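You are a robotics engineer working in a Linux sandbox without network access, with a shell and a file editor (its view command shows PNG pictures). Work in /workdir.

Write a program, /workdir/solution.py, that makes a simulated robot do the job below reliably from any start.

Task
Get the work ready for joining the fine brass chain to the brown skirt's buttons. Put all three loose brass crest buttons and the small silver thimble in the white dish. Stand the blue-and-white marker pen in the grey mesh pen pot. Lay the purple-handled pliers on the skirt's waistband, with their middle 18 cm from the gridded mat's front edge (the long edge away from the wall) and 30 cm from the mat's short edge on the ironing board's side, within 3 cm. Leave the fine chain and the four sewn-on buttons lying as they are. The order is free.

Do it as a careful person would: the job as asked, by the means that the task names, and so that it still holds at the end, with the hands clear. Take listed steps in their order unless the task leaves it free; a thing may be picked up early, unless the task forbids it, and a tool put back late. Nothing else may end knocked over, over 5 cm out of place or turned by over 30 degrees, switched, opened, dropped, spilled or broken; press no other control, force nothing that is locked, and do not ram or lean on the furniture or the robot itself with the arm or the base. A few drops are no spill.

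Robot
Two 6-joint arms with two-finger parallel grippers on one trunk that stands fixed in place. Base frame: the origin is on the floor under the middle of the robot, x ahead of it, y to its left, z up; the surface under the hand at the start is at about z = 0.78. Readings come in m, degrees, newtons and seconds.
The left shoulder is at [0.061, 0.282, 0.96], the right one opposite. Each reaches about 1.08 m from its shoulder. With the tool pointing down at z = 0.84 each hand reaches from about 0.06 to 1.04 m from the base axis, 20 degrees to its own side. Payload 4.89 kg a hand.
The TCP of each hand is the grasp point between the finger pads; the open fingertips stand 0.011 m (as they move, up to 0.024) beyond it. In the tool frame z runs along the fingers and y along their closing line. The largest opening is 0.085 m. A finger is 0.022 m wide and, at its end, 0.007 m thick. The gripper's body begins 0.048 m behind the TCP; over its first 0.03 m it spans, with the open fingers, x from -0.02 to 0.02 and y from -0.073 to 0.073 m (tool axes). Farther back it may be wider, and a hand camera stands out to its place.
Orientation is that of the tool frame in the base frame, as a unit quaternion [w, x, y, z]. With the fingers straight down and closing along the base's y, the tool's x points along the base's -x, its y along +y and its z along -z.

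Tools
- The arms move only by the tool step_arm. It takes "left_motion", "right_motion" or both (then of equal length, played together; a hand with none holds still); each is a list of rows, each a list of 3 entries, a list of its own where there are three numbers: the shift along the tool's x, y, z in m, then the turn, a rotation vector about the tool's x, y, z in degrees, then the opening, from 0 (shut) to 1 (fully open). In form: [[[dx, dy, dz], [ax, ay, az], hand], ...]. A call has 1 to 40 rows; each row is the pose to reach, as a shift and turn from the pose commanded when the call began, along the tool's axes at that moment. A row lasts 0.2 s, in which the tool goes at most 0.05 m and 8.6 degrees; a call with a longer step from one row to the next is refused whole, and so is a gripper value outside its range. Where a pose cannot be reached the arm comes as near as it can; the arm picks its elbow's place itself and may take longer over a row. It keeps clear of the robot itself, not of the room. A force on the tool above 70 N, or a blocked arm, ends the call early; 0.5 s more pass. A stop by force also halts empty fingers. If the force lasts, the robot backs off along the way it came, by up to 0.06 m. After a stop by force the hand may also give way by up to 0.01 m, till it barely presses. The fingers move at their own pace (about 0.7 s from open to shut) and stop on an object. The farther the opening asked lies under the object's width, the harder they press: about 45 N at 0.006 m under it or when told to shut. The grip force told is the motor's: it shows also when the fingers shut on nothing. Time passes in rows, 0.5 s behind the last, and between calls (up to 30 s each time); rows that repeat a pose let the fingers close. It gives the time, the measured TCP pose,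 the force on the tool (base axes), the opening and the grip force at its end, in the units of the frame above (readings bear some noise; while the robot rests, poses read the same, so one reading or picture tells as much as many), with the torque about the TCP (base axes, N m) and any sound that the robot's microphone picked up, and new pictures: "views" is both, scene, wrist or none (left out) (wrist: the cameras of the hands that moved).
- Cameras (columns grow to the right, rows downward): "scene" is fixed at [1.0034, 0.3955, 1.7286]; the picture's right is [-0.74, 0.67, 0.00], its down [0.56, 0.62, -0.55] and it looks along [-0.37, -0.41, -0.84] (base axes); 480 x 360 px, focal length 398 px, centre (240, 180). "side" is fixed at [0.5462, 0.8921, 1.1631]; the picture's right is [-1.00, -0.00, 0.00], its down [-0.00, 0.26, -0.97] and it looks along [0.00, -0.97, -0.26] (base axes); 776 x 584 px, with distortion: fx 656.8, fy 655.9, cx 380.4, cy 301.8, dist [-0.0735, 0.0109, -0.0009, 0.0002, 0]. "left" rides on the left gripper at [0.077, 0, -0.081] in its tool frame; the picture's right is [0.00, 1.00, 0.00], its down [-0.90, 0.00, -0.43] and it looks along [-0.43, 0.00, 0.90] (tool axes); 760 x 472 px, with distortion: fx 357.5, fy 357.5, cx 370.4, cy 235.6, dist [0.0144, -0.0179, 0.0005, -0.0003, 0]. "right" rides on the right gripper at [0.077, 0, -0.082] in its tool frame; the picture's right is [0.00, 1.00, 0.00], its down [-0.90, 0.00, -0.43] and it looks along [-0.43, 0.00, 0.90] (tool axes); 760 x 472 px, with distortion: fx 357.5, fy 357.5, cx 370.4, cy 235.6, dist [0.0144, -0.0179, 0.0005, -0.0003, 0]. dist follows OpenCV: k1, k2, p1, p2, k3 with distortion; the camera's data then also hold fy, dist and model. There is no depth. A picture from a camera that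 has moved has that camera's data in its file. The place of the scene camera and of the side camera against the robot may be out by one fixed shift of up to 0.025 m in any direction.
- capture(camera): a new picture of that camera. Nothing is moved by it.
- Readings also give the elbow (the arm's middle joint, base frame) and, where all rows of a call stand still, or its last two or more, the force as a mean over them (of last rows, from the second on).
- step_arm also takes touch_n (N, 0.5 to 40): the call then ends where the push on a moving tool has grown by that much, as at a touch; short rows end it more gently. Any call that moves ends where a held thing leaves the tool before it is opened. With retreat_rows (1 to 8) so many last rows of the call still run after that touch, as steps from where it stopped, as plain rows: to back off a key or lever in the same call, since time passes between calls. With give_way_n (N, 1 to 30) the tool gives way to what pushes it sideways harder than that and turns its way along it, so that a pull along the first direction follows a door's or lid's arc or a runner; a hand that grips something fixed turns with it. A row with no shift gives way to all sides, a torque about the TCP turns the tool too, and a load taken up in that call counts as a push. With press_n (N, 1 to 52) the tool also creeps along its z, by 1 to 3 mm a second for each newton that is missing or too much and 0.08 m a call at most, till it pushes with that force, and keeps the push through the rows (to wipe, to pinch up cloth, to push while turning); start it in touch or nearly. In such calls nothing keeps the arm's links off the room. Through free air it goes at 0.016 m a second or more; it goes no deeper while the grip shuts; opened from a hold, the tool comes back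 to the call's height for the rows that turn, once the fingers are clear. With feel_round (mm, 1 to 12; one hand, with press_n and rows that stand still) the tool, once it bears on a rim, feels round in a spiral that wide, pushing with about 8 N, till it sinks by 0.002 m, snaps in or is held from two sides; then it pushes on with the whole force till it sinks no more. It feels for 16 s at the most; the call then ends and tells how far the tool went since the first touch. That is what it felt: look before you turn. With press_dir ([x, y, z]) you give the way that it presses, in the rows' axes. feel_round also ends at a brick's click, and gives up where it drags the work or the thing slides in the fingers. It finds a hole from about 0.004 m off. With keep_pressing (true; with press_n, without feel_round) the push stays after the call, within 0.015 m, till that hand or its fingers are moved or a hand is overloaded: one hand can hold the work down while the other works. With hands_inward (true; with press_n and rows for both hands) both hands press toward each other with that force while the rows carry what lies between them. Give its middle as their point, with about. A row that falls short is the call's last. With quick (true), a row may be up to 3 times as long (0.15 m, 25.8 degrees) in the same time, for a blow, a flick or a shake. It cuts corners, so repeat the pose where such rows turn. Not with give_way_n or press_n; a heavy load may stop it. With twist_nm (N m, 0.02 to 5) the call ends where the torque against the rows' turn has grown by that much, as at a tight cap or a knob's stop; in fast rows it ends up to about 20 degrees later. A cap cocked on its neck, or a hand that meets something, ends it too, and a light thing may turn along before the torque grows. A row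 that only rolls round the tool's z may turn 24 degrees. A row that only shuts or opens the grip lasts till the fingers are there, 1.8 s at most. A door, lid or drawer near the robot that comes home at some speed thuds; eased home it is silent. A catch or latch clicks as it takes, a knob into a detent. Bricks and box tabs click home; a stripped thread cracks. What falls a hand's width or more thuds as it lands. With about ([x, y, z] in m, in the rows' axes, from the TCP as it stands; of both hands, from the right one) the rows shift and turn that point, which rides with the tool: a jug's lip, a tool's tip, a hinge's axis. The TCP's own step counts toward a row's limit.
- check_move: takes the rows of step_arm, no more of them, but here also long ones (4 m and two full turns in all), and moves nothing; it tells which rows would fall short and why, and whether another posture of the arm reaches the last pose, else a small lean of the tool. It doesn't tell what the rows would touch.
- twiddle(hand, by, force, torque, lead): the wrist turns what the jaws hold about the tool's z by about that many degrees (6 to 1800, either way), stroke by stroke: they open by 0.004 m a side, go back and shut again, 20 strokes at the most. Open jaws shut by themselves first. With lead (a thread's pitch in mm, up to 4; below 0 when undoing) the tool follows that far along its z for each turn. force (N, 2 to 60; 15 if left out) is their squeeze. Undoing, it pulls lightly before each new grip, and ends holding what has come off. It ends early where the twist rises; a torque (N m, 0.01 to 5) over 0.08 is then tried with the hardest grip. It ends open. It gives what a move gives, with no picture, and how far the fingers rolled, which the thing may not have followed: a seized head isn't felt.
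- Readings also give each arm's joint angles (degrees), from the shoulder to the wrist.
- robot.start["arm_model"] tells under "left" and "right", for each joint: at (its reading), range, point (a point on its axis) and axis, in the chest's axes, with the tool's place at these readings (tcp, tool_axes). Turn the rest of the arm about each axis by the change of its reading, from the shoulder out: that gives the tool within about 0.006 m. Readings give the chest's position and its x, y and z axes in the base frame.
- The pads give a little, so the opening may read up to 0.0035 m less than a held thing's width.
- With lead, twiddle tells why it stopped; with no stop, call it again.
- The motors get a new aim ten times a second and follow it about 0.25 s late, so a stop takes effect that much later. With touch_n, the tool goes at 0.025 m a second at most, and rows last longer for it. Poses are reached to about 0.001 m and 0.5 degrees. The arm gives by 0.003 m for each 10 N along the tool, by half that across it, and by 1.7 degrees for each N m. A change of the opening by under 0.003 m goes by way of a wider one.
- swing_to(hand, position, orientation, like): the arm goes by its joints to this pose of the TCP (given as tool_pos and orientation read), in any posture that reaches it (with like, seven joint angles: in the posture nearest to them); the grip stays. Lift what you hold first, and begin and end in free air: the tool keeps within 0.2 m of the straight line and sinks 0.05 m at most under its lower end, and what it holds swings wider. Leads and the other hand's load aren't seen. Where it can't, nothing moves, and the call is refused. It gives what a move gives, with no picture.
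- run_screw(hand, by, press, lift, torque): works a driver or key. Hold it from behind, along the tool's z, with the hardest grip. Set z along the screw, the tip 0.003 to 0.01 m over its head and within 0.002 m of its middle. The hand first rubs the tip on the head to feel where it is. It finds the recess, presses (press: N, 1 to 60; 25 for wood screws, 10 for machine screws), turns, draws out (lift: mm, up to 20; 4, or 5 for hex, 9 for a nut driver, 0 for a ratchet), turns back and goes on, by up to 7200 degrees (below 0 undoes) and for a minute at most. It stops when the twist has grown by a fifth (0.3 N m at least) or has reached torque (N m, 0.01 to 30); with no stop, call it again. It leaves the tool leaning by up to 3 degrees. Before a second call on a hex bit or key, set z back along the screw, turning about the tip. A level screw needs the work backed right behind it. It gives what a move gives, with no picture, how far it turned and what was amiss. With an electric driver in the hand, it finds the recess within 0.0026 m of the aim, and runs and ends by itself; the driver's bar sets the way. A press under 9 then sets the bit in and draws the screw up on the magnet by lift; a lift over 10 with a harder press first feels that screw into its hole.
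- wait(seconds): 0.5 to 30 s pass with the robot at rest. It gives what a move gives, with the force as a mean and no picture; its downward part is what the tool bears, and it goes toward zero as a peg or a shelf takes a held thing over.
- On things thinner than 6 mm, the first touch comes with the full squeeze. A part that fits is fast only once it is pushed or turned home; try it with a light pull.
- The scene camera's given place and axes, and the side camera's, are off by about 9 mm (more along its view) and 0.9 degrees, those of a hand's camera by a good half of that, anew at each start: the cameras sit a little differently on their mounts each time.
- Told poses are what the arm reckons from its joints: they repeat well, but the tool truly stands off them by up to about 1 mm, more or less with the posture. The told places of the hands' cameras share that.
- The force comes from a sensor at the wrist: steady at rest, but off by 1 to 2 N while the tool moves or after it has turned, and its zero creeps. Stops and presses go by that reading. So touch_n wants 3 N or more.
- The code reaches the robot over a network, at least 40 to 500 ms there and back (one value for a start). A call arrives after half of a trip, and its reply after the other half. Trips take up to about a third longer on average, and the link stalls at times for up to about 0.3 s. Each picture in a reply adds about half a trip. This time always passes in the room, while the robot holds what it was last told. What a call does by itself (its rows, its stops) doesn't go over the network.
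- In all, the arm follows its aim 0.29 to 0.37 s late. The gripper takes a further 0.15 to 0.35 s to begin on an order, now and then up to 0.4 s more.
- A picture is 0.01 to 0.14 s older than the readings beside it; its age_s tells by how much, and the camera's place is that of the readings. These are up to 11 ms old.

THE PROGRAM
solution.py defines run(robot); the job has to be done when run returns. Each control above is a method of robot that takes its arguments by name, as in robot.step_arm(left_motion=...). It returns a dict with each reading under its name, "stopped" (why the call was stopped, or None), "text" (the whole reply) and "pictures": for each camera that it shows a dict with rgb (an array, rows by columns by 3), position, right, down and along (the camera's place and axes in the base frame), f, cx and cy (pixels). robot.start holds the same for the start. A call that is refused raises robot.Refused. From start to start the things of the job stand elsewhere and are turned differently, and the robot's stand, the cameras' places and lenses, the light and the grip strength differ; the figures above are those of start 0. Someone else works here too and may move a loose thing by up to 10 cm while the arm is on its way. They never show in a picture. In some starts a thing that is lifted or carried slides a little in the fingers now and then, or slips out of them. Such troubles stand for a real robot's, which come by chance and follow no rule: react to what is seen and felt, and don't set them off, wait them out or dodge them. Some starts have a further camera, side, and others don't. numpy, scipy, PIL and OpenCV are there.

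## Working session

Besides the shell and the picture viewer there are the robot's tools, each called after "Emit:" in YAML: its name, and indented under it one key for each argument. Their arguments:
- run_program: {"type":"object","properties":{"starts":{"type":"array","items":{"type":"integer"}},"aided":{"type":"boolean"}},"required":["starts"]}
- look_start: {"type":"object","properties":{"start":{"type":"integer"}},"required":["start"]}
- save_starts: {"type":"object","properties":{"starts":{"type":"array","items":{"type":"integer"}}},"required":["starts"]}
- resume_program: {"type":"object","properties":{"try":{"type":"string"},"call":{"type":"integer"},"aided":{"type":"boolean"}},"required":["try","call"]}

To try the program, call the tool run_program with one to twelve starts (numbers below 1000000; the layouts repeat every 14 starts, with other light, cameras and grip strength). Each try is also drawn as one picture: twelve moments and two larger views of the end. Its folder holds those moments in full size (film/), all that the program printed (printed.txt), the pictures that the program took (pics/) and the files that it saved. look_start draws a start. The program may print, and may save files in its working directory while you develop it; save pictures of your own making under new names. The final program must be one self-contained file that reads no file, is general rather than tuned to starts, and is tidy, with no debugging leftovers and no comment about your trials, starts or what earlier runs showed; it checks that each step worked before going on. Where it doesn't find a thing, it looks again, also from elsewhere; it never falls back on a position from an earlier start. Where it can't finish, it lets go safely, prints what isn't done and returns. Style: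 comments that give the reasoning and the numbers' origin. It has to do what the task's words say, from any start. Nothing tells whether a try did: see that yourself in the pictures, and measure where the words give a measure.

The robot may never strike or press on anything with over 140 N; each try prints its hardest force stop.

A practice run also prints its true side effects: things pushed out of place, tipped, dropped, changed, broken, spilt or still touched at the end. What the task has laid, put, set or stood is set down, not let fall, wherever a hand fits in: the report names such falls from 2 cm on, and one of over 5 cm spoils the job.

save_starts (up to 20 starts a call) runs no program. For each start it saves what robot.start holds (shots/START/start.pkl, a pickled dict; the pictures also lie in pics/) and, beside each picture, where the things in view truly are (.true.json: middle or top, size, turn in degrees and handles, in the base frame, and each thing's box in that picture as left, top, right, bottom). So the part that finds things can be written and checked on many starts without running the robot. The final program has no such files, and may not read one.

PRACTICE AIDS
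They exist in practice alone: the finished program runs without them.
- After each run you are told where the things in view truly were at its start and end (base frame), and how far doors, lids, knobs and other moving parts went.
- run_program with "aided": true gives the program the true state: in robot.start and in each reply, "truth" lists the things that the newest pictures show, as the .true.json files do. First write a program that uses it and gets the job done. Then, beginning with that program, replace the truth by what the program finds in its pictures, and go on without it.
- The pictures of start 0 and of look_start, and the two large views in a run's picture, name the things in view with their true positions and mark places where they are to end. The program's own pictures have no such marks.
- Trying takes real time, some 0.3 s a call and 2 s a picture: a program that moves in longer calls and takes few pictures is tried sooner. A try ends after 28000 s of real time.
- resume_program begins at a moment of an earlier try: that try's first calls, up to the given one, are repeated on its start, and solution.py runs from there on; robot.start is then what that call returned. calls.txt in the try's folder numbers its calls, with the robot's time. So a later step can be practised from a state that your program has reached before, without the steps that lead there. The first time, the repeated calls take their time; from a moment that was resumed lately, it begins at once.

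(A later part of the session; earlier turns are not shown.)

Emit:
run_program:
  starts: [54,53,58,59,55,51]
  aided: true

```text
start 54: the program ran to its end; ended at 340 s after 169 calls; force stops 0; side effects: none; picture: runs/029_start54/film.png
truly, at the start (base frame, m): spare crest button middle [0.73, 0.2, 0.785], turned -70.0 degrees; white dish middle [0.59, 0.092, 0.79], turned 21.0 degrees; spare crest button middle [0.715, 0.16, 0.785], turned 40.0 degrees; spare crest button middle [0.785, 0.21, 0.785], turned -150.0 degrees; thimble middle [0.531, 0.375, 0.791], turned 169.0 degrees; fabric marker middle [0.481, -0.229, 0.789], turned 13.0 degrees; pen pot middle [0.548, -0.496, 0.829], turned 68.0 degrees; chain-nose pliers middle [0.59, -0.103, 0.784], turned 0.0 degrees; gathered skirt middle [0.942, -0.205, 0.786], its own corners [[0.798, -0.052, 0.789], [0.814, -0.362, 0.788], [1.197, -0.477, 0.783], [1.19, 0.055, 0.783]], 100% lying open; fine brass chain middle [0.868, -0.138, 0.788]
truly, at the end (base frame, m): spare crest button middle [0.73, 0.2, 0.785], turned -70.0 degrees; white dish middle [0.59, 0.092, 0.79], turned 21.0 degrees; spare crest button middle [0.715, 0.16, 0.785], turned 40.0 degrees; spare crest button middle [0.785, 0.21, 0.785], turned -150.0 degrees; thimble middle [0.531, 0.375, 0.791], turned 169.0 degrees; fabric marker middle [0.567, -0.495, 0.851], turned 2.0 degrees; pen pot middle [0.548, -0.496, 0.829], turned 68.0 degrees; chain-nose pliers middle [0.851, -0.347, 0.788], turned -80.0 degrees; gathered skirt middle [0.942, -0.205, 0.786], its own corners [[0.798, -0.052, 0.789], [0.814, -0.362, 0.786], [1.197, -0.477, 0.783], [1.19, 0.055, 0.783]], 100% lying open; fine brass chain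 middle [0.868, -0.138, 0.788]; large cog charm middle [0.785, -0.585, 0.783], turned -90.0 degrees; small cog charm middle [0.81, -0.618, 0.783], turned -65.0 degrees; large cog charm middle [0.84, -0.592, 0.783], turned -40.0 degrees; blue dish middle [0.74, -0.74, 0.79], turned -90.0 degrees; chain-nose pliers grip middle [0.871, -0.341, 0.787], turned to 16.1 degrees (shut 17.0, open 0.0); sewn crest button middle [0.827, -0.255, 0.787], turned -93.0 degrees
truly, parts that move: chain-nose pliers grip turns from 17 (shut) to 0 (open) degrees: 17 at the start, -0 to 17.2 on the way, 16.1 at the end; ring side turns from 0 (shut) to -30 (open) degrees: -0 at the start, -0 to -0 on the way, -0 at the end; ring side turns from 0 (shut) to -30 (open) degrees: 0 at the start, 0 to 0 on the way, 0 at the end; ring side turns from 0 (shut) to -30 (open) degrees: -0 at the start, -0 to -0 on the way, -0 at the end
pliers True
marker True
ALL ALL near g- near [blocked [0.014 0.073]] near g+ pli+ PLI?+ near g+ near [blocked [0.007 0.085]] g+ mar+ MAR?+ t=339

start 53: the program ran to its end; ended at 327 s after 182 calls; force stops 0; side effects: none; picture: runs/029_start53/film.png
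truly, at the start (base frame, m): spare crest button middle [0.73, 0.2, 0.785], turned -70.0 degrees; white dish middle [0.543, 0.063, 0.79], turned -41.0 degrees; spare crest button middle [0.715, 0.16, 0.785], turned 40.0 degrees; spare crest button middle [0.785, 0.21, 0.785], turned -150.0 degrees; thimble middle [0.624, 0.184, 0.791], turned -34.0 degrees; fabric marker middle [0.598, -0.26, 0.789], turned 129.0 degrees; pen pot middle [0.616, -0.534, 0.829], turned -30.0 degrees; chain-nose pliers middle [0.62, -0.151, 0.784], turned 0.0 degrees; gathered skirt middle [0.942, -0.205, 0.786], its own corners [[0.798, -0.052, 0.789], [0.814, -0.362, 0.788], [1.197, -0.477, 0.783], [1.19, 0.055, 0.783]], 100% lying open; fine brass chain middle [0.868, -0.138, 0.788]; chain-nose pliers grip middle [0.618, -0.13, 0.783], turned to 17.0 degrees (shut 17.0, open 0.0)
truly, at the end (base frame, m): spare crest button middle [0.73, 0.2, 0.785], turned -70.0 degrees; white dish middle [0.543, 0.063, 0.79], turned -41.0 degrees; spare crest button middle [0.715, 0.16, 0.785], turned 40.0 degrees; spare crest button middle [0.785, 0.21, 0.785], turned -150.0 degrees; thimble middle [0.624, 0.184, 0.791], turned -34.0 degrees; fabric marker middle [0.635, -0.535, 0.851], turned 0.0 degrees; pen pot middle [0.616, -0.534, 0.829], turned -30.0 degrees; chain-nose pliers middle [0.854, -0.349, 0.788], turned -80.0 degrees; gathered skirt middle [0.942, -0.205, 0.786], its own corners [[0.798, -0.052, 0.789], [0.814, -0.362, 0.787], [1.197, -0.477, 0.783], [1.19, 0.055, 0.783]], 100% lying open; fine brass chain middle [0.868, -0.138, 0.788]; large cog charm middle [0.785, -0.585, 0.783], turned -90.0 degrees; small cog charm middle [0.81, -0.618, 0.783], turned -65.0 degrees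; large cog charm middle [0.84, -0.592, 0.783], turned -40.0 degrees; blue dish middle [0.74, -0.74, 0.79], turned -90.0 degrees; chain-nose pliers grip middle [0.874, -0.344, 0.787], turned to 16.6 degrees (shut 17.0, open 0.0); sewn crest button middle [0.827, -0.255, 0.787], turned -93.0 degrees
truly, parts that move: chain-nose pliers grip turns from 17 (shut) to 0 (open) degrees: 17 at the start, 0 to 17.1 on the way, 16.6 at the end; ring side turns from 0 (shut) to -30 (open) degrees: 0 at the start, 0 to 0 on the way, 0 at the end; ring side turns from 0 (shut) to -30 (open) degrees: -0 at the start, -0 to -0 on the way, -0 at the end; ring side turns from 0 (shut) to -30 (open) degrees: 0 at the start, 0 to 0 on the way, 0 at the end; ring side turns from 0 (shut) to -30 (open) degrees: 0 at the start, 0 to 0 on the way, 0 at the end
pliers True
marker True
ALL ALL near g- near [blocked [ 0.006 -0.072]] near g+ pli+ PLI?+ near g+ STOP(stopped in row 10 (rig) drop back near [blocked [-0.026  0.08 ]] near g+ mar+ MAR?+ t=327

start 58: the program ran to its end; ended at 332 s after 186 calls; force stops 0; side effects: none; picture: runs/029_start58/film.png
truly, at the start (base frame, m): spare crest button middle [0.78, 0.25, 0.785], turned -70.0 degrees; white dish middle [0.513, 0.36, 0.79], turned -97.0 degrees; spare crest button middle [0.765, 0.21, 0.785], turned 40.0 degrees; spare crest button middle [0.835, 0.26, 0.785], turned -150.0 degrees; thimble middle [0.529, 0.531, 0.791], turned 100.0 degrees; fabric marker middle [0.57, -0.13, 0.789], turned 161.0 degrees; pen pot middle [0.621, -0.417, 0.829], turned 144.0 degrees; chain-nose pliers middle [0.62, 0.073, 0.784], turned 0.0 degrees; gathered skirt middle [0.992, -0.155, 0.786], its own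 corners [[0.848, -0.002, 0.789], [0.864, -0.312, 0.788], [1.247, -0.427, 0.783], [1.24, 0.105, 0.783]], 100% lying open; fine brass chain middle [0.918, -0.088, 0.788]; chain-nose pliers grip middle [0.618, 0.094, 0.783], turned to 17.0 degrees (shut 17.0, open 0.0); sewn crest button middle [0.877, -0.205, 0.787], turned -93.0 degrees; sewn crest button middle [0.87, -0.111, 0.786], turned -89.0 degrees; sewn crest button middle [0.911, -0.204, 0.786], turned -97.0 degrees; sewn crest button middle [0.905, -0.11, 0.786], turned -58.0 degrees
truly, at the end (base frame, m): spare crest button middle [0.78, 0.25, 0.785], turned -70.0 degrees; white dish middle [0.513, 0.36, 0.79], turned -97.0 degrees; spare crest button middle [0.765, 0.21, 0.785], turned 40.0 degrees; spare crest button middle [0.835, 0.26, 0.785], turned -150.0 degrees; thimble middle [0.529, 0.531, 0.791], turned 100.0 degrees; fabric marker middle [0.64, -0.419, 0.851], turned 178.0 degrees; pen pot middle [0.621, -0.417, 0.829], turned 144.0 degrees; chain-nose pliers middle [0.901, -0.301, 0.788], turned -79.0 degrees; gathered skirt middle [0.992, -0.155, 0.786], its own corners [[0.848, -0.002, 0.789], [0.864, -0.312, 0.786], [1.247, -0.427, 0.783], [1.24, 0.105, 0.783]], 100% lying open; fine brass chain middle [0.918, -0.088, 0.788]; large cog charm middle [0.835, -0.535, 0.783], turned -90.0 degrees; small cog charm middle [0.86, -0.568, 0.783], turned -65.0 degrees; large cog charm middle [0.89, -0.542, 0.783], turned -40.0 degrees; chain-nose pliers grip middle [0.921, -0.295, 0.787], turned to 16.1 degrees (shut 17.0, open 0.0); sewn crest button middle [0.877, -0.205, 0.787], turned -93.0 degrees; blue dish middle [0.79, -0.69, 0.79], turned -90.0 degrees
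truly, parts that move: chain-nose pliers grip turns from 17 (shut) to 0 (open) degrees: 17 at the start, 1.7 to 17.2 on the way, 16.1 at the end; ring side turns from 0 (shut) to -30 (open) degrees: -0 at the start, -0 to -0 on the way, -0 at the end; ring side turns from 0 (shut) to -30 (open) degrees: 0 at the start, 0 to 0 on the way, 0 at the end; ring side turns from 0 (shut) to -30 (open) degrees: -0 at the start, -0 to -0 on the way, -0 at the end
pliers True
marker True
ALL ALL near g+ near [blocked [0.017 0.08 ]] g+ PULL near g+ pli+ PLI?+ near g+ near [blocked [ 0.014 -0.07 ]] g+ mar+ MAR?+ t=332

start 59: the program ran to its end; ended at 374 s after 208 calls; force stops 0; side effects: none; picture: runs/029_start59/film.png
truly, at the start (base frame, m): spare crest button middle [0.78, 0.3, 0.785], turned -70.0 degrees; white dish middle [0.554, 0.273, 0.79], turned -140.0 degrees; spare crest button middle [0.765, 0.26, 0.785], turned 40.0 degrees; spare crest button middle [0.835, 0.31, 0.785], turned -150.0 degrees; thimble middle [0.688, 0.483, 0.791], turned 101.0 degrees; fabric marker middle [0.579, -0.11, 0.789], turned 170.0 degrees; pen pot middle [0.512, -0.369, 0.829], turned -10.0 degrees; chain-nose pliers middle [0.628, -0.002, 0.784], turned 0.0 degrees; gathered skirt middle [0.992, -0.105, 0.786], its own corners [[0.848, 0.048, 0.789], [0.864, -0.262, 0.788], [1.247, -0.377, 0.783], [1.24, 0.155, 0.783]], 100% lying open; fine brass chain middle [0.918, -0.038, 0.788]; chain-nose pliers grip middle [0.626, 0.019, 0.783], turned to 17.0 degrees (shut 17.0, open 0.0)
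truly, at the end (base frame, m): spare crest button middle [0.78, 0.3, 0.785], turned -70.0 degrees; white dish middle [0.554, 0.273, 0.79], turned -140.0 degrees; spare crest button middle [0.765, 0.26, 0.785], turned 40.0 degrees; spare crest button middle [0.835, 0.31, 0.785], turned -150.0 degrees; thimble middle [0.688, 0.483, 0.791], turned 101.0 degrees; fabric marker middle [0.531, -0.37, 0.851], turned 178.0 degrees; pen pot middle [0.512, -0.369, 0.829], turned -10.0 degrees; chain-nose pliers middle [0.902, -0.249, 0.788], turned -82.0 degrees; gathered skirt middle [0.992, -0.105, 0.786], its own corners [[0.848, 0.048, 0.789], [0.864, -0.262, 0.786], [1.247, -0.377, 0.783], [1.24, 0.155, 0.783]], 100% lying open; fine brass chain middle [0.918, -0.038, 0.788]; large cog charm middle [0.835, -0.485, 0.783], turned -90.0 degrees; small cog charm middle [0.86, -0.518, 0.783], turned -65.0 degrees; large cog charm middle [0.89, -0.492, 0.783], turned -40.0 degrees; blue dish middle [0.79, -0.64, 0.79], turned -90.0 degrees
truly, parts that move: chain-nose pliers grip turns from 17 (shut) to 0 (open) degrees: 17 at the start, 0 to 17.3 on the way, 16.1 at the end; ring side turns from 0 (shut) to -30 (open) degrees: 0 at the start, 0 to 0 on the way, 0 at the end; ring side turns from 0 (shut) to -30 (open) degrees: -0 at the start, -0 to -0 on the way, -0 at the end; ring side turns from 0 (shut) to -30 (open) degrees: 0 at the start, 0 to 0 on the way, 0 at the end; ring side turns from 0 (shut) to -30 (open) degrees: -0 at the start, -0 to -0 on the way, -0 at the end; ring side turns from 0 (shut) to -30 (open) degrees: 0 at the start, 0 to 0 on the way, 0 at the end; ring side turns from 0 (shut) to -30 (open) degrees: -0 at the start, -0 to -0 on the way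, -0 at the end; ring side turns from 0 (shut) to -30 (open) degrees: 0 at the start, 0 to 0 on the way, 0 at the end
pliers True
marker True
ALL ALL near g+ near [blocked [-0.009 -0.082]] g+ PULL near g+ STOP(stopped in row 9 (righ) drop pli- back near g+ pli+ PLI?+ near g+ near [blocked [0.019 0.062]] g+ mar+ MAR?+ t=374

start 55: the program ran to its end; ended at 392 s after 207 calls; force stops 0; side effects: none; picture: runs/029_start55/film.png
truly, at the start (base frame, m): spare crest button middle [0.78, 0.3, 0.785], turned -70.0 degrees; white dish middle [0.603, 0.15, 0.79], turned 139.0 degrees; spare crest button middle [0.765, 0.26, 0.785], turned 40.0 degrees; spare crest button middle [0.835, 0.31, 0.785], turned -150.0 degrees; thimble middle [0.476, 0.35, 0.791], turned 102.0 degrees; fabric marker middle [0.576, -0.128, 0.789], turned -4.0 degrees; pen pot middle [0.546, -0.216, 0.829], turned -37.0 degrees; chain-nose pliers middle [0.584, 0.003, 0.784], turned 0.0 degrees; gathered skirt middle [0.992, -0.105, 0.786], its own corners [[0.848, 0.048, 0.789], [0.864, -0.262, 0.788], [1.247, -0.377, 0.783], [1.24, 0.155, 0.783]], 100% lying open; fine brass chain middle [0.918, -0.038, 0.788]; chain-nose pliers grip middle [0.582, 0.024, 0.783], turned to 17.0 degrees (shut 17.0, open 0.0); thread spool middle [0.92, 0.455, 0.801], turned -90.0 degrees; marking chalk middle [0.973, 0.283, 0.786], turned -70.0 degrees; sewn crest button middle [0.877, -0.155, 0.787], turned -93.0 degrees
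truly, at the end (base frame, m): spare crest button middle [0.78, 0.3, 0.785], turned -70.0 degrees; white dish middle [0.603, 0.15, 0.79], turned 139.0 degrees; spare crest button middle [0.765, 0.26, 0.785], turned 40.0 degrees; spare crest button middle [0.835, 0.31, 0.785], turned -150.0 degrees; thimble middle [0.476, 0.35, 0.791], turned 102.0 degrees; fabric marker middle [0.566, -0.218, 0.851], turned -1.0 degrees; pen pot middle [0.546, -0.216, 0.829], turned -37.0 degrees; chain-nose pliers middle [0.902, -0.248, 0.788], turned -81.0 degrees; gathered skirt middle [0.992, -0.105, 0.786], its own corners [[0.848, 0.048, 0.789], [0.864, -0.262, 0.786], [1.247, -0.377, 0.783], [1.24, 0.155, 0.783]], 100% lying open; fine brass chain middle [0.918, -0.038, 0.788]; sewn crest button middle [0.877, -0.155, 0.787], turned -93.0 degrees; sewn crest button middle [0.87, -0.061, 0.786], turned -89.0 degrees; sewn crest button middle [0.911, -0.154, 0.787], turned -97.0 degrees; chain-nose pliers grip middle [0.922, -0.243, 0.787], turned to 16.1 degrees (shut 17.0, open 0.0); sewn crest button middle [0.905, -0.06, 0.786], turned -58.0 degrees; large cog charm middle [0.835, -0.485, 0.783], turned -90.0 degrees
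truly, parts that move: chain-nose pliers grip turns from 17 (shut) to 0 (open) degrees: 17 at the start, -0 to 17.2 on the way, 16.1 at the end; ring side turns from 0 (shut) to -30 (open) degrees: 0 at the start, 0 to 0 on the way, 0 at the end; ring side turns from 0 (shut) to -30 (open) degrees: -0 at the start, -0 to -0 on the way, -0 at the end; ring side turns from 0 (shut) to -30 (open) degrees: 0 at the start, 0 to 0 on the way, 0 at the end; ring side turns from 0 (shut) to -30 (open) degrees: 0 at the start, 0 to 0 on the way, 0 at the end; ring side turns from 0 (shut) to -30 (open) degrees: 0 at the start, 0 to 0 on the way, 0 at the end; ring side turns from 0 (shut) to -30 (open) degrees: -0 at the start, -0 to -0 on the way, -0 at the end; ring side turns from 0 (shut) to -30 (open) degrees: 0 at the start, 0 to 0 on the way, 0 at the end
pliers True
marker True
ALL ALL near g+ near [blocked [-0.013  0.069]] g+ PULL near g+ STOP(stopped in row 14 (rig) drop pli- back near g+ pli+ PLI?+ near g+ near [blocked [-0.027 -0.082]] g+ mar+ MAR?+ t=392

start 51: the program ran to its end; ended at 320 s after 179 calls; force stops 0; side effects: none; picture: runs/029_start51/film.png
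truly, at the start (base frame, m): spare crest button middle [0.78, 0.25, 0.785], turned -70.0 degrees; white dish middle [0.508, 0.321, 0.79], turned -100.0 degrees; spare crest button middle [0.765, 0.21, 0.785], turned 40.0 degrees; spare crest button middle [0.835, 0.26, 0.785], turned -150.0 degrees; thimble middle [0.57, 0.436, 0.791], turned -6.0 degrees; fabric marker middle [0.609, -0.101, 0.789], turned 13.0 degrees; pen pot middle [0.586, -0.281, 0.829], turned 10.0 degrees; chain-nose pliers middle [0.599, 0.016, 0.784], turned 0.0 degrees; gathered skirt middle [0.992, -0.155, 0.786], its own corners [[0.848, -0.002, 0.789], [0.864, -0.311, 0.788], [1.247, -0.427, 0.783], [1.24, 0.106, 0.783]], 100% lying open; fine brass chain middle [0.918, -0.088, 0.788]; chain-nose pliers grip middle [0.597, 0.037, 0.783], turned to 17.0 degrees (shut 17.0, open 0.0)
truly, at the end (base frame, m): spare crest button middle [0.78, 0.25, 0.785], turned -70.0 degrees; white dish middle [0.508, 0.321, 0.79], turned -100.0 degrees; spare crest button middle [0.765, 0.21, 0.785], turned 40.0 degrees; spare crest button middle [0.835, 0.26, 0.785], turned -150.0 degrees; thimble middle [0.57, 0.436, 0.791], turned -6.0 degrees; fabric marker middle [0.606, -0.28, 0.851], turned -1.0 degrees; pen pot middle [0.586, -0.281, 0.829], turned 10.0 degrees; chain-nose pliers middle [0.902, -0.296, 0.788], turned -81.0 degrees; gathered skirt middle [0.992, -0.155, 0.786], its own corners [[0.848, -0.002, 0.789], [0.864, -0.312, 0.786], [1.247, -0.427, 0.783], [1.24, 0.106, 0.783]], 100% lying open; fine brass chain middle [0.918, -0.088, 0.788]; sewn crest button middle [0.877, -0.205, 0.787], turned -93.0 degrees; sewn crest button middle [0.911, -0.204, 0.787], turned -97.0 degrees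; chain-nose pliers grip middle [0.922, -0.291, 0.787], turned to 16.1 degrees (shut 17.0, open 0.0); sewn crest button middle [0.87, -0.111, 0.786], turned -89.0 degrees; sewn crest button middle [0.905, -0.109, 0.786], turned -58.0 degrees; large cog charm middle [0.835, -0.535, 0.783], turned -90.0 degrees
truly, parts that move: chain-nose pliers grip turns from 17 (shut) to 0 (open) degrees: 17 at the start, -0 to 17.1 on the way, 16.1 at the end; ring side turns from 0 (shut) to -30 (open) degrees: 0 at the start, 0 to 0 on the way, 0 at the end; ring side turns from 0 (shut) to -30 (open) degrees: -0 at the start, -0 to -0 on the way, -0 at the end; ring side turns from 0 (shut) to -30 (open) degrees: -0 at the start, -0 to -0 on the way, -0 at the end
pliers True
marker True
ALL ALL near g+ near [blocked [ 0.02 -0.06]] g+ PULL near g+ pli+ PLI?+ near g- near [blocked [-0.033 -0.066]] g+ mar+ MAR?+ t=320
```

```bash
cd /workdir; for s in 59 55 54 53 51 58; do echo == $s; grep -E "TRUE|MOVED|STOP|take (P|True|False)|touch|pull_clear|set_down P|travel failed" runs/029_start$s/events.txt | cut -c1-150 | sed -e 's/  */ /g' | head -32; done
```

```text
== 59
 136.5 TRUE chain-nose pliers [0.628, -0.002, 0.784] 0.0 0 rel=-10
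 136.5 take P(0.5835,0.0367,0.8047,170,30) 0.002 [0] [0.002 0.026] arr
 139.8 touch P(0.5834,0.0370,0.8057,170,30)
 143.9 -> take True w=0.0059
 151.6 set_down P(0.4679,-0.2551,0.8075,170,30)
 177.4 pull_clear r pliers S(0.5364,-0.2899,-10|0.90)
 183.7 TRUE chain-nose pliers [0.512, -0.294, 0.784] -1.0 0 rel=-9
 183.7 take P(0.4689,-0.2551,0.8047,-10,-30) 0.002 [0] [0.002 0.026] arr
 187.0 touch P(0.4691,-0.2554,0.8057,-10,-30)
 190.9 -> take True w=0.0059
 193.3 set_down P(0.4686,-0.1849,0.8071,-10,-30)
 196.9 touch P(0.4685,-0.1846,0.8073,-10,-30)
 200.0 -> pull_clear None 
 218.9 TRUE chain-nose pliers [0.512, -0.223, 0.784] -1.0 0 rel=-10
 218.9 take P(0.5266,-0.2181,0.8026,-11,0) 0.0025 [0.018] [0.0205 0.032] arr
 222.7 touch P(0.5266,-0.2177,0.8027,-11,-0)
 227.1 -> take True w=0.0254
 229.6 STOP stopped in row 9 (right hand): the held thing left the tool; the commanded pose is now the P(0.6345,-0.2172,0.8220,-11,-0)
 229.6 MOVED chain-nose pliers [0.513, -0.221, 0.799] -> [0.537, -0.223, 0.784] 2.0 0
 229.6 travel failed P(0.8000,-0.2180,0.8210,-11,0) P(0.6345,-0.2172,0.8220,-11,-0) w=0.0179
 251.3 TRUE chain-nose pliers [0.537, -0.223, 0.784] 2.0 0 rel=-9
 251.3 take P(0.5520,-0.2166,0.8015,-7,0) 0.0025 [0.018] [0.0205 0.032] arr
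 255.3 touch P(0.5519,-0.2164,0.8019,-7,0)
 260.2 -> take True w=0.0254
 271.5 set_down P(0.9100,-0.2640,0.8120,-90,0)
 303.5 TRUE fabric marker [0.579, -0.11, 0.789] 170.0 0 rel=0
 303.5 take P(0.6396,-0.1205,0.8047,-10,30) 0.002 [0] [0.002 0.026] arr
 306.7 touch P(0.6398,-0.1205,0.8056,-10,30)
 310.6 -> take True w=0.0168
 315.0 set_down P(0.6016,-0.3217,0.8078,-10,30)
 340.6 TRUE fabric marker [0.541, -0.31, 0.789] 170.0 0 rel=1
 340.6 take P(0.5938,-0.3179,0.8047,-9,30) 0.0028 [0] [0.012 0.026] arr
== 55
 142.0 TRUE chain-nose pliers [0.584, 0.003, 0.784] 0.0 0 rel=-9
 142.0 take P(0.5339,-0.0029,0.8047,-9,-30) 0.002 [0] [0.002 0.026] arr
 145.4 touch P(0.5346,-0.0023,0.8052,-9,-30)
 149.8 -> take True w=0.0057
 159.4 set_down P(0.4744,-0.2962,0.8073,-9,-30)
 179.8 pull_clear r pliers S(0.5475,-0.2873,-10|0.75)
 186.3 TRUE chain-nose pliers [0.524, -0.291, 0.784] 0.0 0 rel=-10
 186.3 take P(0.4722,-0.2969,0.8047,-10,-30) 0.002 [0] [0.002 0.026] arr
 189.7 touch P(0.4719,-0.2973,0.8051,-10,-30)
 194.2 -> take True w=0.0060
 196.7 set_down P(0.4717,-0.3666,0.8077,-10,-30)
 202.9 -> pull_clear None 
 223.1 TRUE chain-nose pliers [0.524, -0.361, 0.784] 1.0 0 rel=-10
 223.1 take P(0.5387,-0.3549,0.8026,-9,0) 0.0025 [0.018] [0.0205 0.032] arr
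 227.2 touch P(0.5388,-0.3550,0.8027,-9,-0)
 232.1 -> take True w=0.0252
 235.7 STOP stopped in row 14 (right hand): the held thing left the tool; the commanded pose is now th P(0.7554,-0.3546,0.8211,-9,0)
 235.7 MOVED chain-nose pliers [0.524, -0.359, 0.799] -> [0.643, -0.362, 0.784] 4.0 0
 235.7 travel failed P(0.8000,-0.3551,0.8205,-9,0) P(0.7554,-0.3546,0.8211,-9,0) w=0.0179
 259.1 TRUE chain-nose pliers [0.643, -0.362, 0.784] 4.0 0 rel=-10
 259.1 take P(0.6590,-0.3551,0.8015,-6,0) 0.0025 [0.018] [0.0205 0.032] arr
 263.1 touch P(0.6588,-0.3547,0.8016,-6,0)
 268.0 -> take True w=0.0252
 278.6 set_down P(0.9100,-0.2640,0.8120,-90,0)
 312.4 TRUE fabric marker [0.576, -0.128, 0.789] -4.0 0 rel=-1
 312.4 take P(0.6373,-0.1303,0.8047,175,-30) 0.002 [0] [0.002 0.026] arr
 315.9 touch P(0.6372,-0.1301,0.8052,175,-30)
 320.4 -> take True w=0.0203
 322.6 set_down P(0.6416,-0.1409,0.8070,175,-30)
 356.5 TRUE fabric marker [0.58, -0.136, 0.789] -4.0 0 rel=-1
 356.5 take P(0.6326,-0.1384,0.8047,-5,30) 0.0028 [0] [0.012 0.026] arr
 360.4 touch P(0.6326,-0.1376,0.8044,-5,30)
== 54
 146.3 MOVED chain-nose pliers [0.59, -0.103, 0.784] -> [0.554, -0.137, 0.784] -29.0 0
 146.3 TRUE chain-nose pliers [0.554, -0.137, 0.784] -29.0 0 rel=19
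 146.3 take P(0.5357,-0.1086,0.8047,-10,-30) 0.002 [0] [0.002 0.026] arr
 147.4 MOVED chain-nose pliers [0.554, -0.137, 0.784] -> [0.532, -0.158, 0.784] -40.0 0
 149.7 touch P(0.5361,-0.1089,0.8086,-10,-30)
 152.7 MOVED chain-nose pliers [0.532, -0.158, 0.784] -> [0.536, -0.149, 0.784] -39.0 0
 155.9 -> take False w=0.0360
 201.1 TRUE chain-nose pliers [0.536, -0.144, 0.784] -40.0 0 rel=-10
 201.1 take P(0.5522,-0.1501,0.8026,-50,0) 0.0025 [0.018] [0.0205 0.032] arr
 205.4 touch P(0.5524,-0.1500,0.8027,-50,-0)
 210.5 -> take True w=0.0252
 221.8 set_down P(0.8580,-0.3620,0.8120,-90,0)
 255.9 TRUE fabric marker [0.481, -0.229, 0.789] 13.0 0 rel=-1
 255.9 take P(0.5382,-0.2124,0.8047,12,30) 0.002 [0] [0.002 0.026] arr
 259.4 touch P(0.5386,-0.2122,0.8054,12,30)
 264.0 -> take True w=0.0204
 274.8 set_down P(0.6167,-0.5665,0.8073,12,30)
 278.6 touch P(0.6175,-0.5661,0.8091,12,30)
 304.1 TRUE fabric marker [0.558, -0.58, 0.789] 12.0 0 rel=-1
 304.1 take P(0.6070,-0.5665,0.8047,11,30) 0.0028 [0] [0.012 0.026] arr
 308.2 touch P(0.6064,-0.5663,0.8047,11,30)
 313.1 -> take True w=0.0200
 331.2 touch P(0.5566,-0.4944,0.9053,-0,-48)
== 53
 133.7 TRUE chain-nose pliers [0.62, -0.151, 0.784] 0.0 0 rel=-8
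 133.7 take P(0.5753,-0.1136,0.8047,-8,-30) 0.002 [0] [0.002 0.026] arr
 134.6 MOVED chain-nose pliers [0.62, -0.151, 0.784] -> [0.582, -0.104, 0.784] -42.0 0
 136.7 touch P(0.5759,-0.1137,0.8054,-8,-30)
 136.7 MOVED chain-nose pliers [0.582, -0.104, 0.784] -> [0.576, -0.097, 0.784] -49.0 0
 139.1 MOVED chain-nose pliers [0.576, -0.097, 0.784] -> [0.574, -0.111, 0.783] -14.0 0
 142.3 -> take False w=0.0360
 180.1 TRUE chain-nose pliers [0.573, -0.111, 0.784] -14.0 0 rel=-8
 180.1 take P(0.5887,-0.1076,0.8026,-22,0) 0.0025 [0.018] [0.0205 0.032] arr
 183.9 touch P(0.5889,-0.1076,0.8030,-22,-0)
 188.3 -> take True w=0.0252
 198.3 set_down P(0.8620,-0.3640,0.8120,-90,0)
 228.6 TRUE fabric marker [0.598, -0.26, 0.789] 129.0 0 rel=-1
 228.6 take P(0.5608,-0.2153,0.8047,128,30) 0.002 [0] [0.002 0.026] arr
 231.8 touch P(0.5609,-0.2153,0.8056,128,30)
 235.7 -> take True w=0.0202
 238.2 STOP stopped in row 10 (right hand): the held thing left the tool; the commanded pose is now th P(0.6034,-0.3451,0.8278,128,30)
 238.2 travel failed P(0.6255,-0.4167,0.8347,128,30) P(0.6034,-0.3451,0.8278,128,30) w=0.0000
 238.2 set_down P(0.6255,-0.4167,0.8078,128,30)
 290.8 TRUE fabric marker [0.61, -0.303, 0.789] 129.0 0 rel=0
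 290.8 take P(0.5771,-0.2639,0.8047,129,30) 0.0028 [0] [0.012 0.026] arr
 294.1 touch P(0.5773,-0.2635,0.8060,129,30)
 298.4 -> take True w=0.0202
 319.8 touch P(0.6211,-0.5353,0.9063,-0,-48)
 322.9 MOVED fabric marker [0.629, -0.535, 0.852] -> [0.635, -0.535, 0.851] 0.0 73
== 51
 133.6 TRUE chain-nose pliers [0.599, 0.016, 0.784] 0.0 0 rel=-10
 133.6 take P(0.5467,0.0114,0.8047,-10,-30) 0.002 [0] [0.002 0.026] arr
 136.9 touch P(0.5462,0.0120,0.8054,-10,-30)
 140.9 -> take True w=0.0056
 147.6 set_down P(0.5024,-0.2275,0.8074,-10,-30)
 166.5 pull_clear r pliers S(0.5767,-0.2179,-10|0.89)
 172.8 TRUE chain-nose pliers [0.553, -0.222, 0.784] 0.0 0 rel=-10
 172.8 take P(0.5092,-0.1831,0.8047,-10,-30) 0.002 [0] [0.002 0.026] arr
 175.8 touch P(0.5091,-0.1830,0.8054,-10,-30)
 180.1 -> take True w=0.0056
 183.7 set_down P(0.6223,-0.1186,0.8064,-10,-30)
 187.0 touch P(0.6223,-0.1187,0.8080,-10,-30)
 190.2 MOVED fabric marker [0.609, -0.101, 0.789] -> [0.609, -0.095, 0.789] 17.0 0
 190.2 -> pull_clear None 
 208.9 TRUE chain-nose pliers [0.667, -0.157, 0.784] 0.0 0 rel=-10
 208.9 take P(0.6818,-0.1503,0.8026,-10,0) 0.0025 [0.018] [0.0205 0.032] arr
 212.6 touch P(0.6816,-0.1508,0.8028,-10,-0)
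 217.3 -> take True w=0.0252
 226.8 set_down P(0.9100,-0.3120,0.8120,-90,0)
 257.0 TRUE fabric marker [0.609, -0.095, 0.789] 17.0 0 rel=-1
 257.0 take P(0.6652,-0.0753,0.8047,16,30) 0.002 [0] [0.002 0.026] arr
 260.2 touch P(0.6651,-0.0752,0.8057,16,30)
 266.9 -> take False w=0.0359
 285.9 TRUE fabric marker [0.608, -0.092, 0.789] 17.0 0 rel=-1
 285.9 take P(0.6574,-0.0743,0.8047,16,30) 0.0028 [0] [0.012 0.026] arr
 289.4 touch P(0.6576,-0.0743,0.8047,16,30)
 293.8 -> take True w=0.0200
 313.2 touch P(0.5963,-0.2797,0.9076,-0,-48)
== 58
 133.0 TRUE chain-nose pliers [0.62, 0.073, 0.784] 0.0 0 rel=-8
 133.0 take P(0.5681,0.0668,0.8047,-8,-30) 0.002 [0] [0.002 0.026] arr
 136.0 touch P(0.5682,0.0665,0.8065,-8,-30)
 140.0 -> take True w=0.0057
 152.0 set_down P(0.5186,-0.5071,0.8086,-8,-30)
 170.5 pull_clear r pliers S(0.5925,-0.4959,-8|0.90)
 176.3 TRUE chain-nose pliers [0.569, -0.5, 0.784] 2.0 0 rel=-10
 176.3 take P(0.5238,-0.4635,0.8047,-8,-30) 0.002 [0] [0.002 0.026] arr
 179.5 touch P(0.5240,-0.4637,0.8062,-8,-30)
 183.5 -> take True w=0.0060
 185.9 set_down P(0.5241,-0.5330,0.8074,-8,-30)
 189.1 touch P(0.5246,-0.5335,0.8084,-8,-30)
 192.4 -> pull_clear None 
 210.3 TRUE chain-nose pliers [0.57, -0.569, 0.784] 2.0 0 rel=-10
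 210.3 take P(0.5846,-0.5637,0.8026,-8,0) 0.0025 [0.018] [0.0205 0.032] arr
 213.7 touch P(0.5848,-0.5636,0.8036,-8,0)
 218.1 -> take True w=0.0252
 228.5 set_down P(0.9100,-0.3140,0.8120,-90,0)
 258.9 TRUE fabric marker [0.57, -0.13, 0.789] 161.0 0 rel=1
 258.9 take P(0.6285,-0.1497,0.8047,-18,30) 0.002 [0] [0.002 0.026] arr
 262.0 touch P(0.6288,-0.1497,0.8058,-18,30)
 265.8 -> take True w=0.0168
 275.3 set_down P(0.6704,-0.5072,0.8082,-18,30)
 300.1 TRUE fabric marker [0.611, -0.487, 0.789] 162.0 0 rel=0
 300.1 take P(0.6637,-0.5047,0.8047,-18,30) 0.0028 [0] [0.012 0.026] arr
 303.5 touch P(0.6641,-0.5048,0.8057,-18,30)
 307.7 -> take True w=0.0168
 324.5 touch P(0.6271,-0.4191,0.9100,-0,-48)
 327.9 MOVED fabric marker [0.634, -0.418, 0.851] -> [0.64, -0.419, 0.851] 178.0 73
```

```bash
cd /workdir && ls && ls dev && cat mk.sh && awk 'length > 100 {print FILENAME": "FNR": "length}' dev/core.py && wc -l dev/core.py
```

```text
__pycache__
dev
mk.sh
mont.py
pics
runs
shots
solution.py
start0
summ.py
v
a_bite.py
base0.py
cal.pkl
cal2.pkl
cand.pkl
collect.py
collect2.py
cols.py
core.py
core_v1.py
crops.py
data.py
ed.py
ids.txt
loop.pkl
mk_aud.py
mk_btn.py
mk_tip.py
t_b53.py
t_btn2.py
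t_cal.py
t_calx.py
t_cand.py
t_cand2.py
t_chk.py
t_core.py
t_det.py
t_dish.py
t_err.py
t_in.py
t_loop.py
t_loop2.py
t_pl.py
t_pot.py
t_ring.py
t_sh.py
t_th.py
t_th2.py
t_tip.py
t_tip2.py
t_tip3.py
t_tip4.py
t_tip5.py
t_tip6.py
t_tip7.py
t_tip8.py
v1.py
v1x.py
v2.py
v3.py
v_tip.py
vis0.py
wrap.py
x_bite.py
x_block.py
x_fault.py
x_shank.py
x_tip.py
#!/bin/sh
cd /workdir && cat dev/core.py dev/wrap.py "$@" > solution.py && python -m py_compile solution.py && wc -l solution.py
dev/core.py: 858: 101
1183 dev/core.py
```

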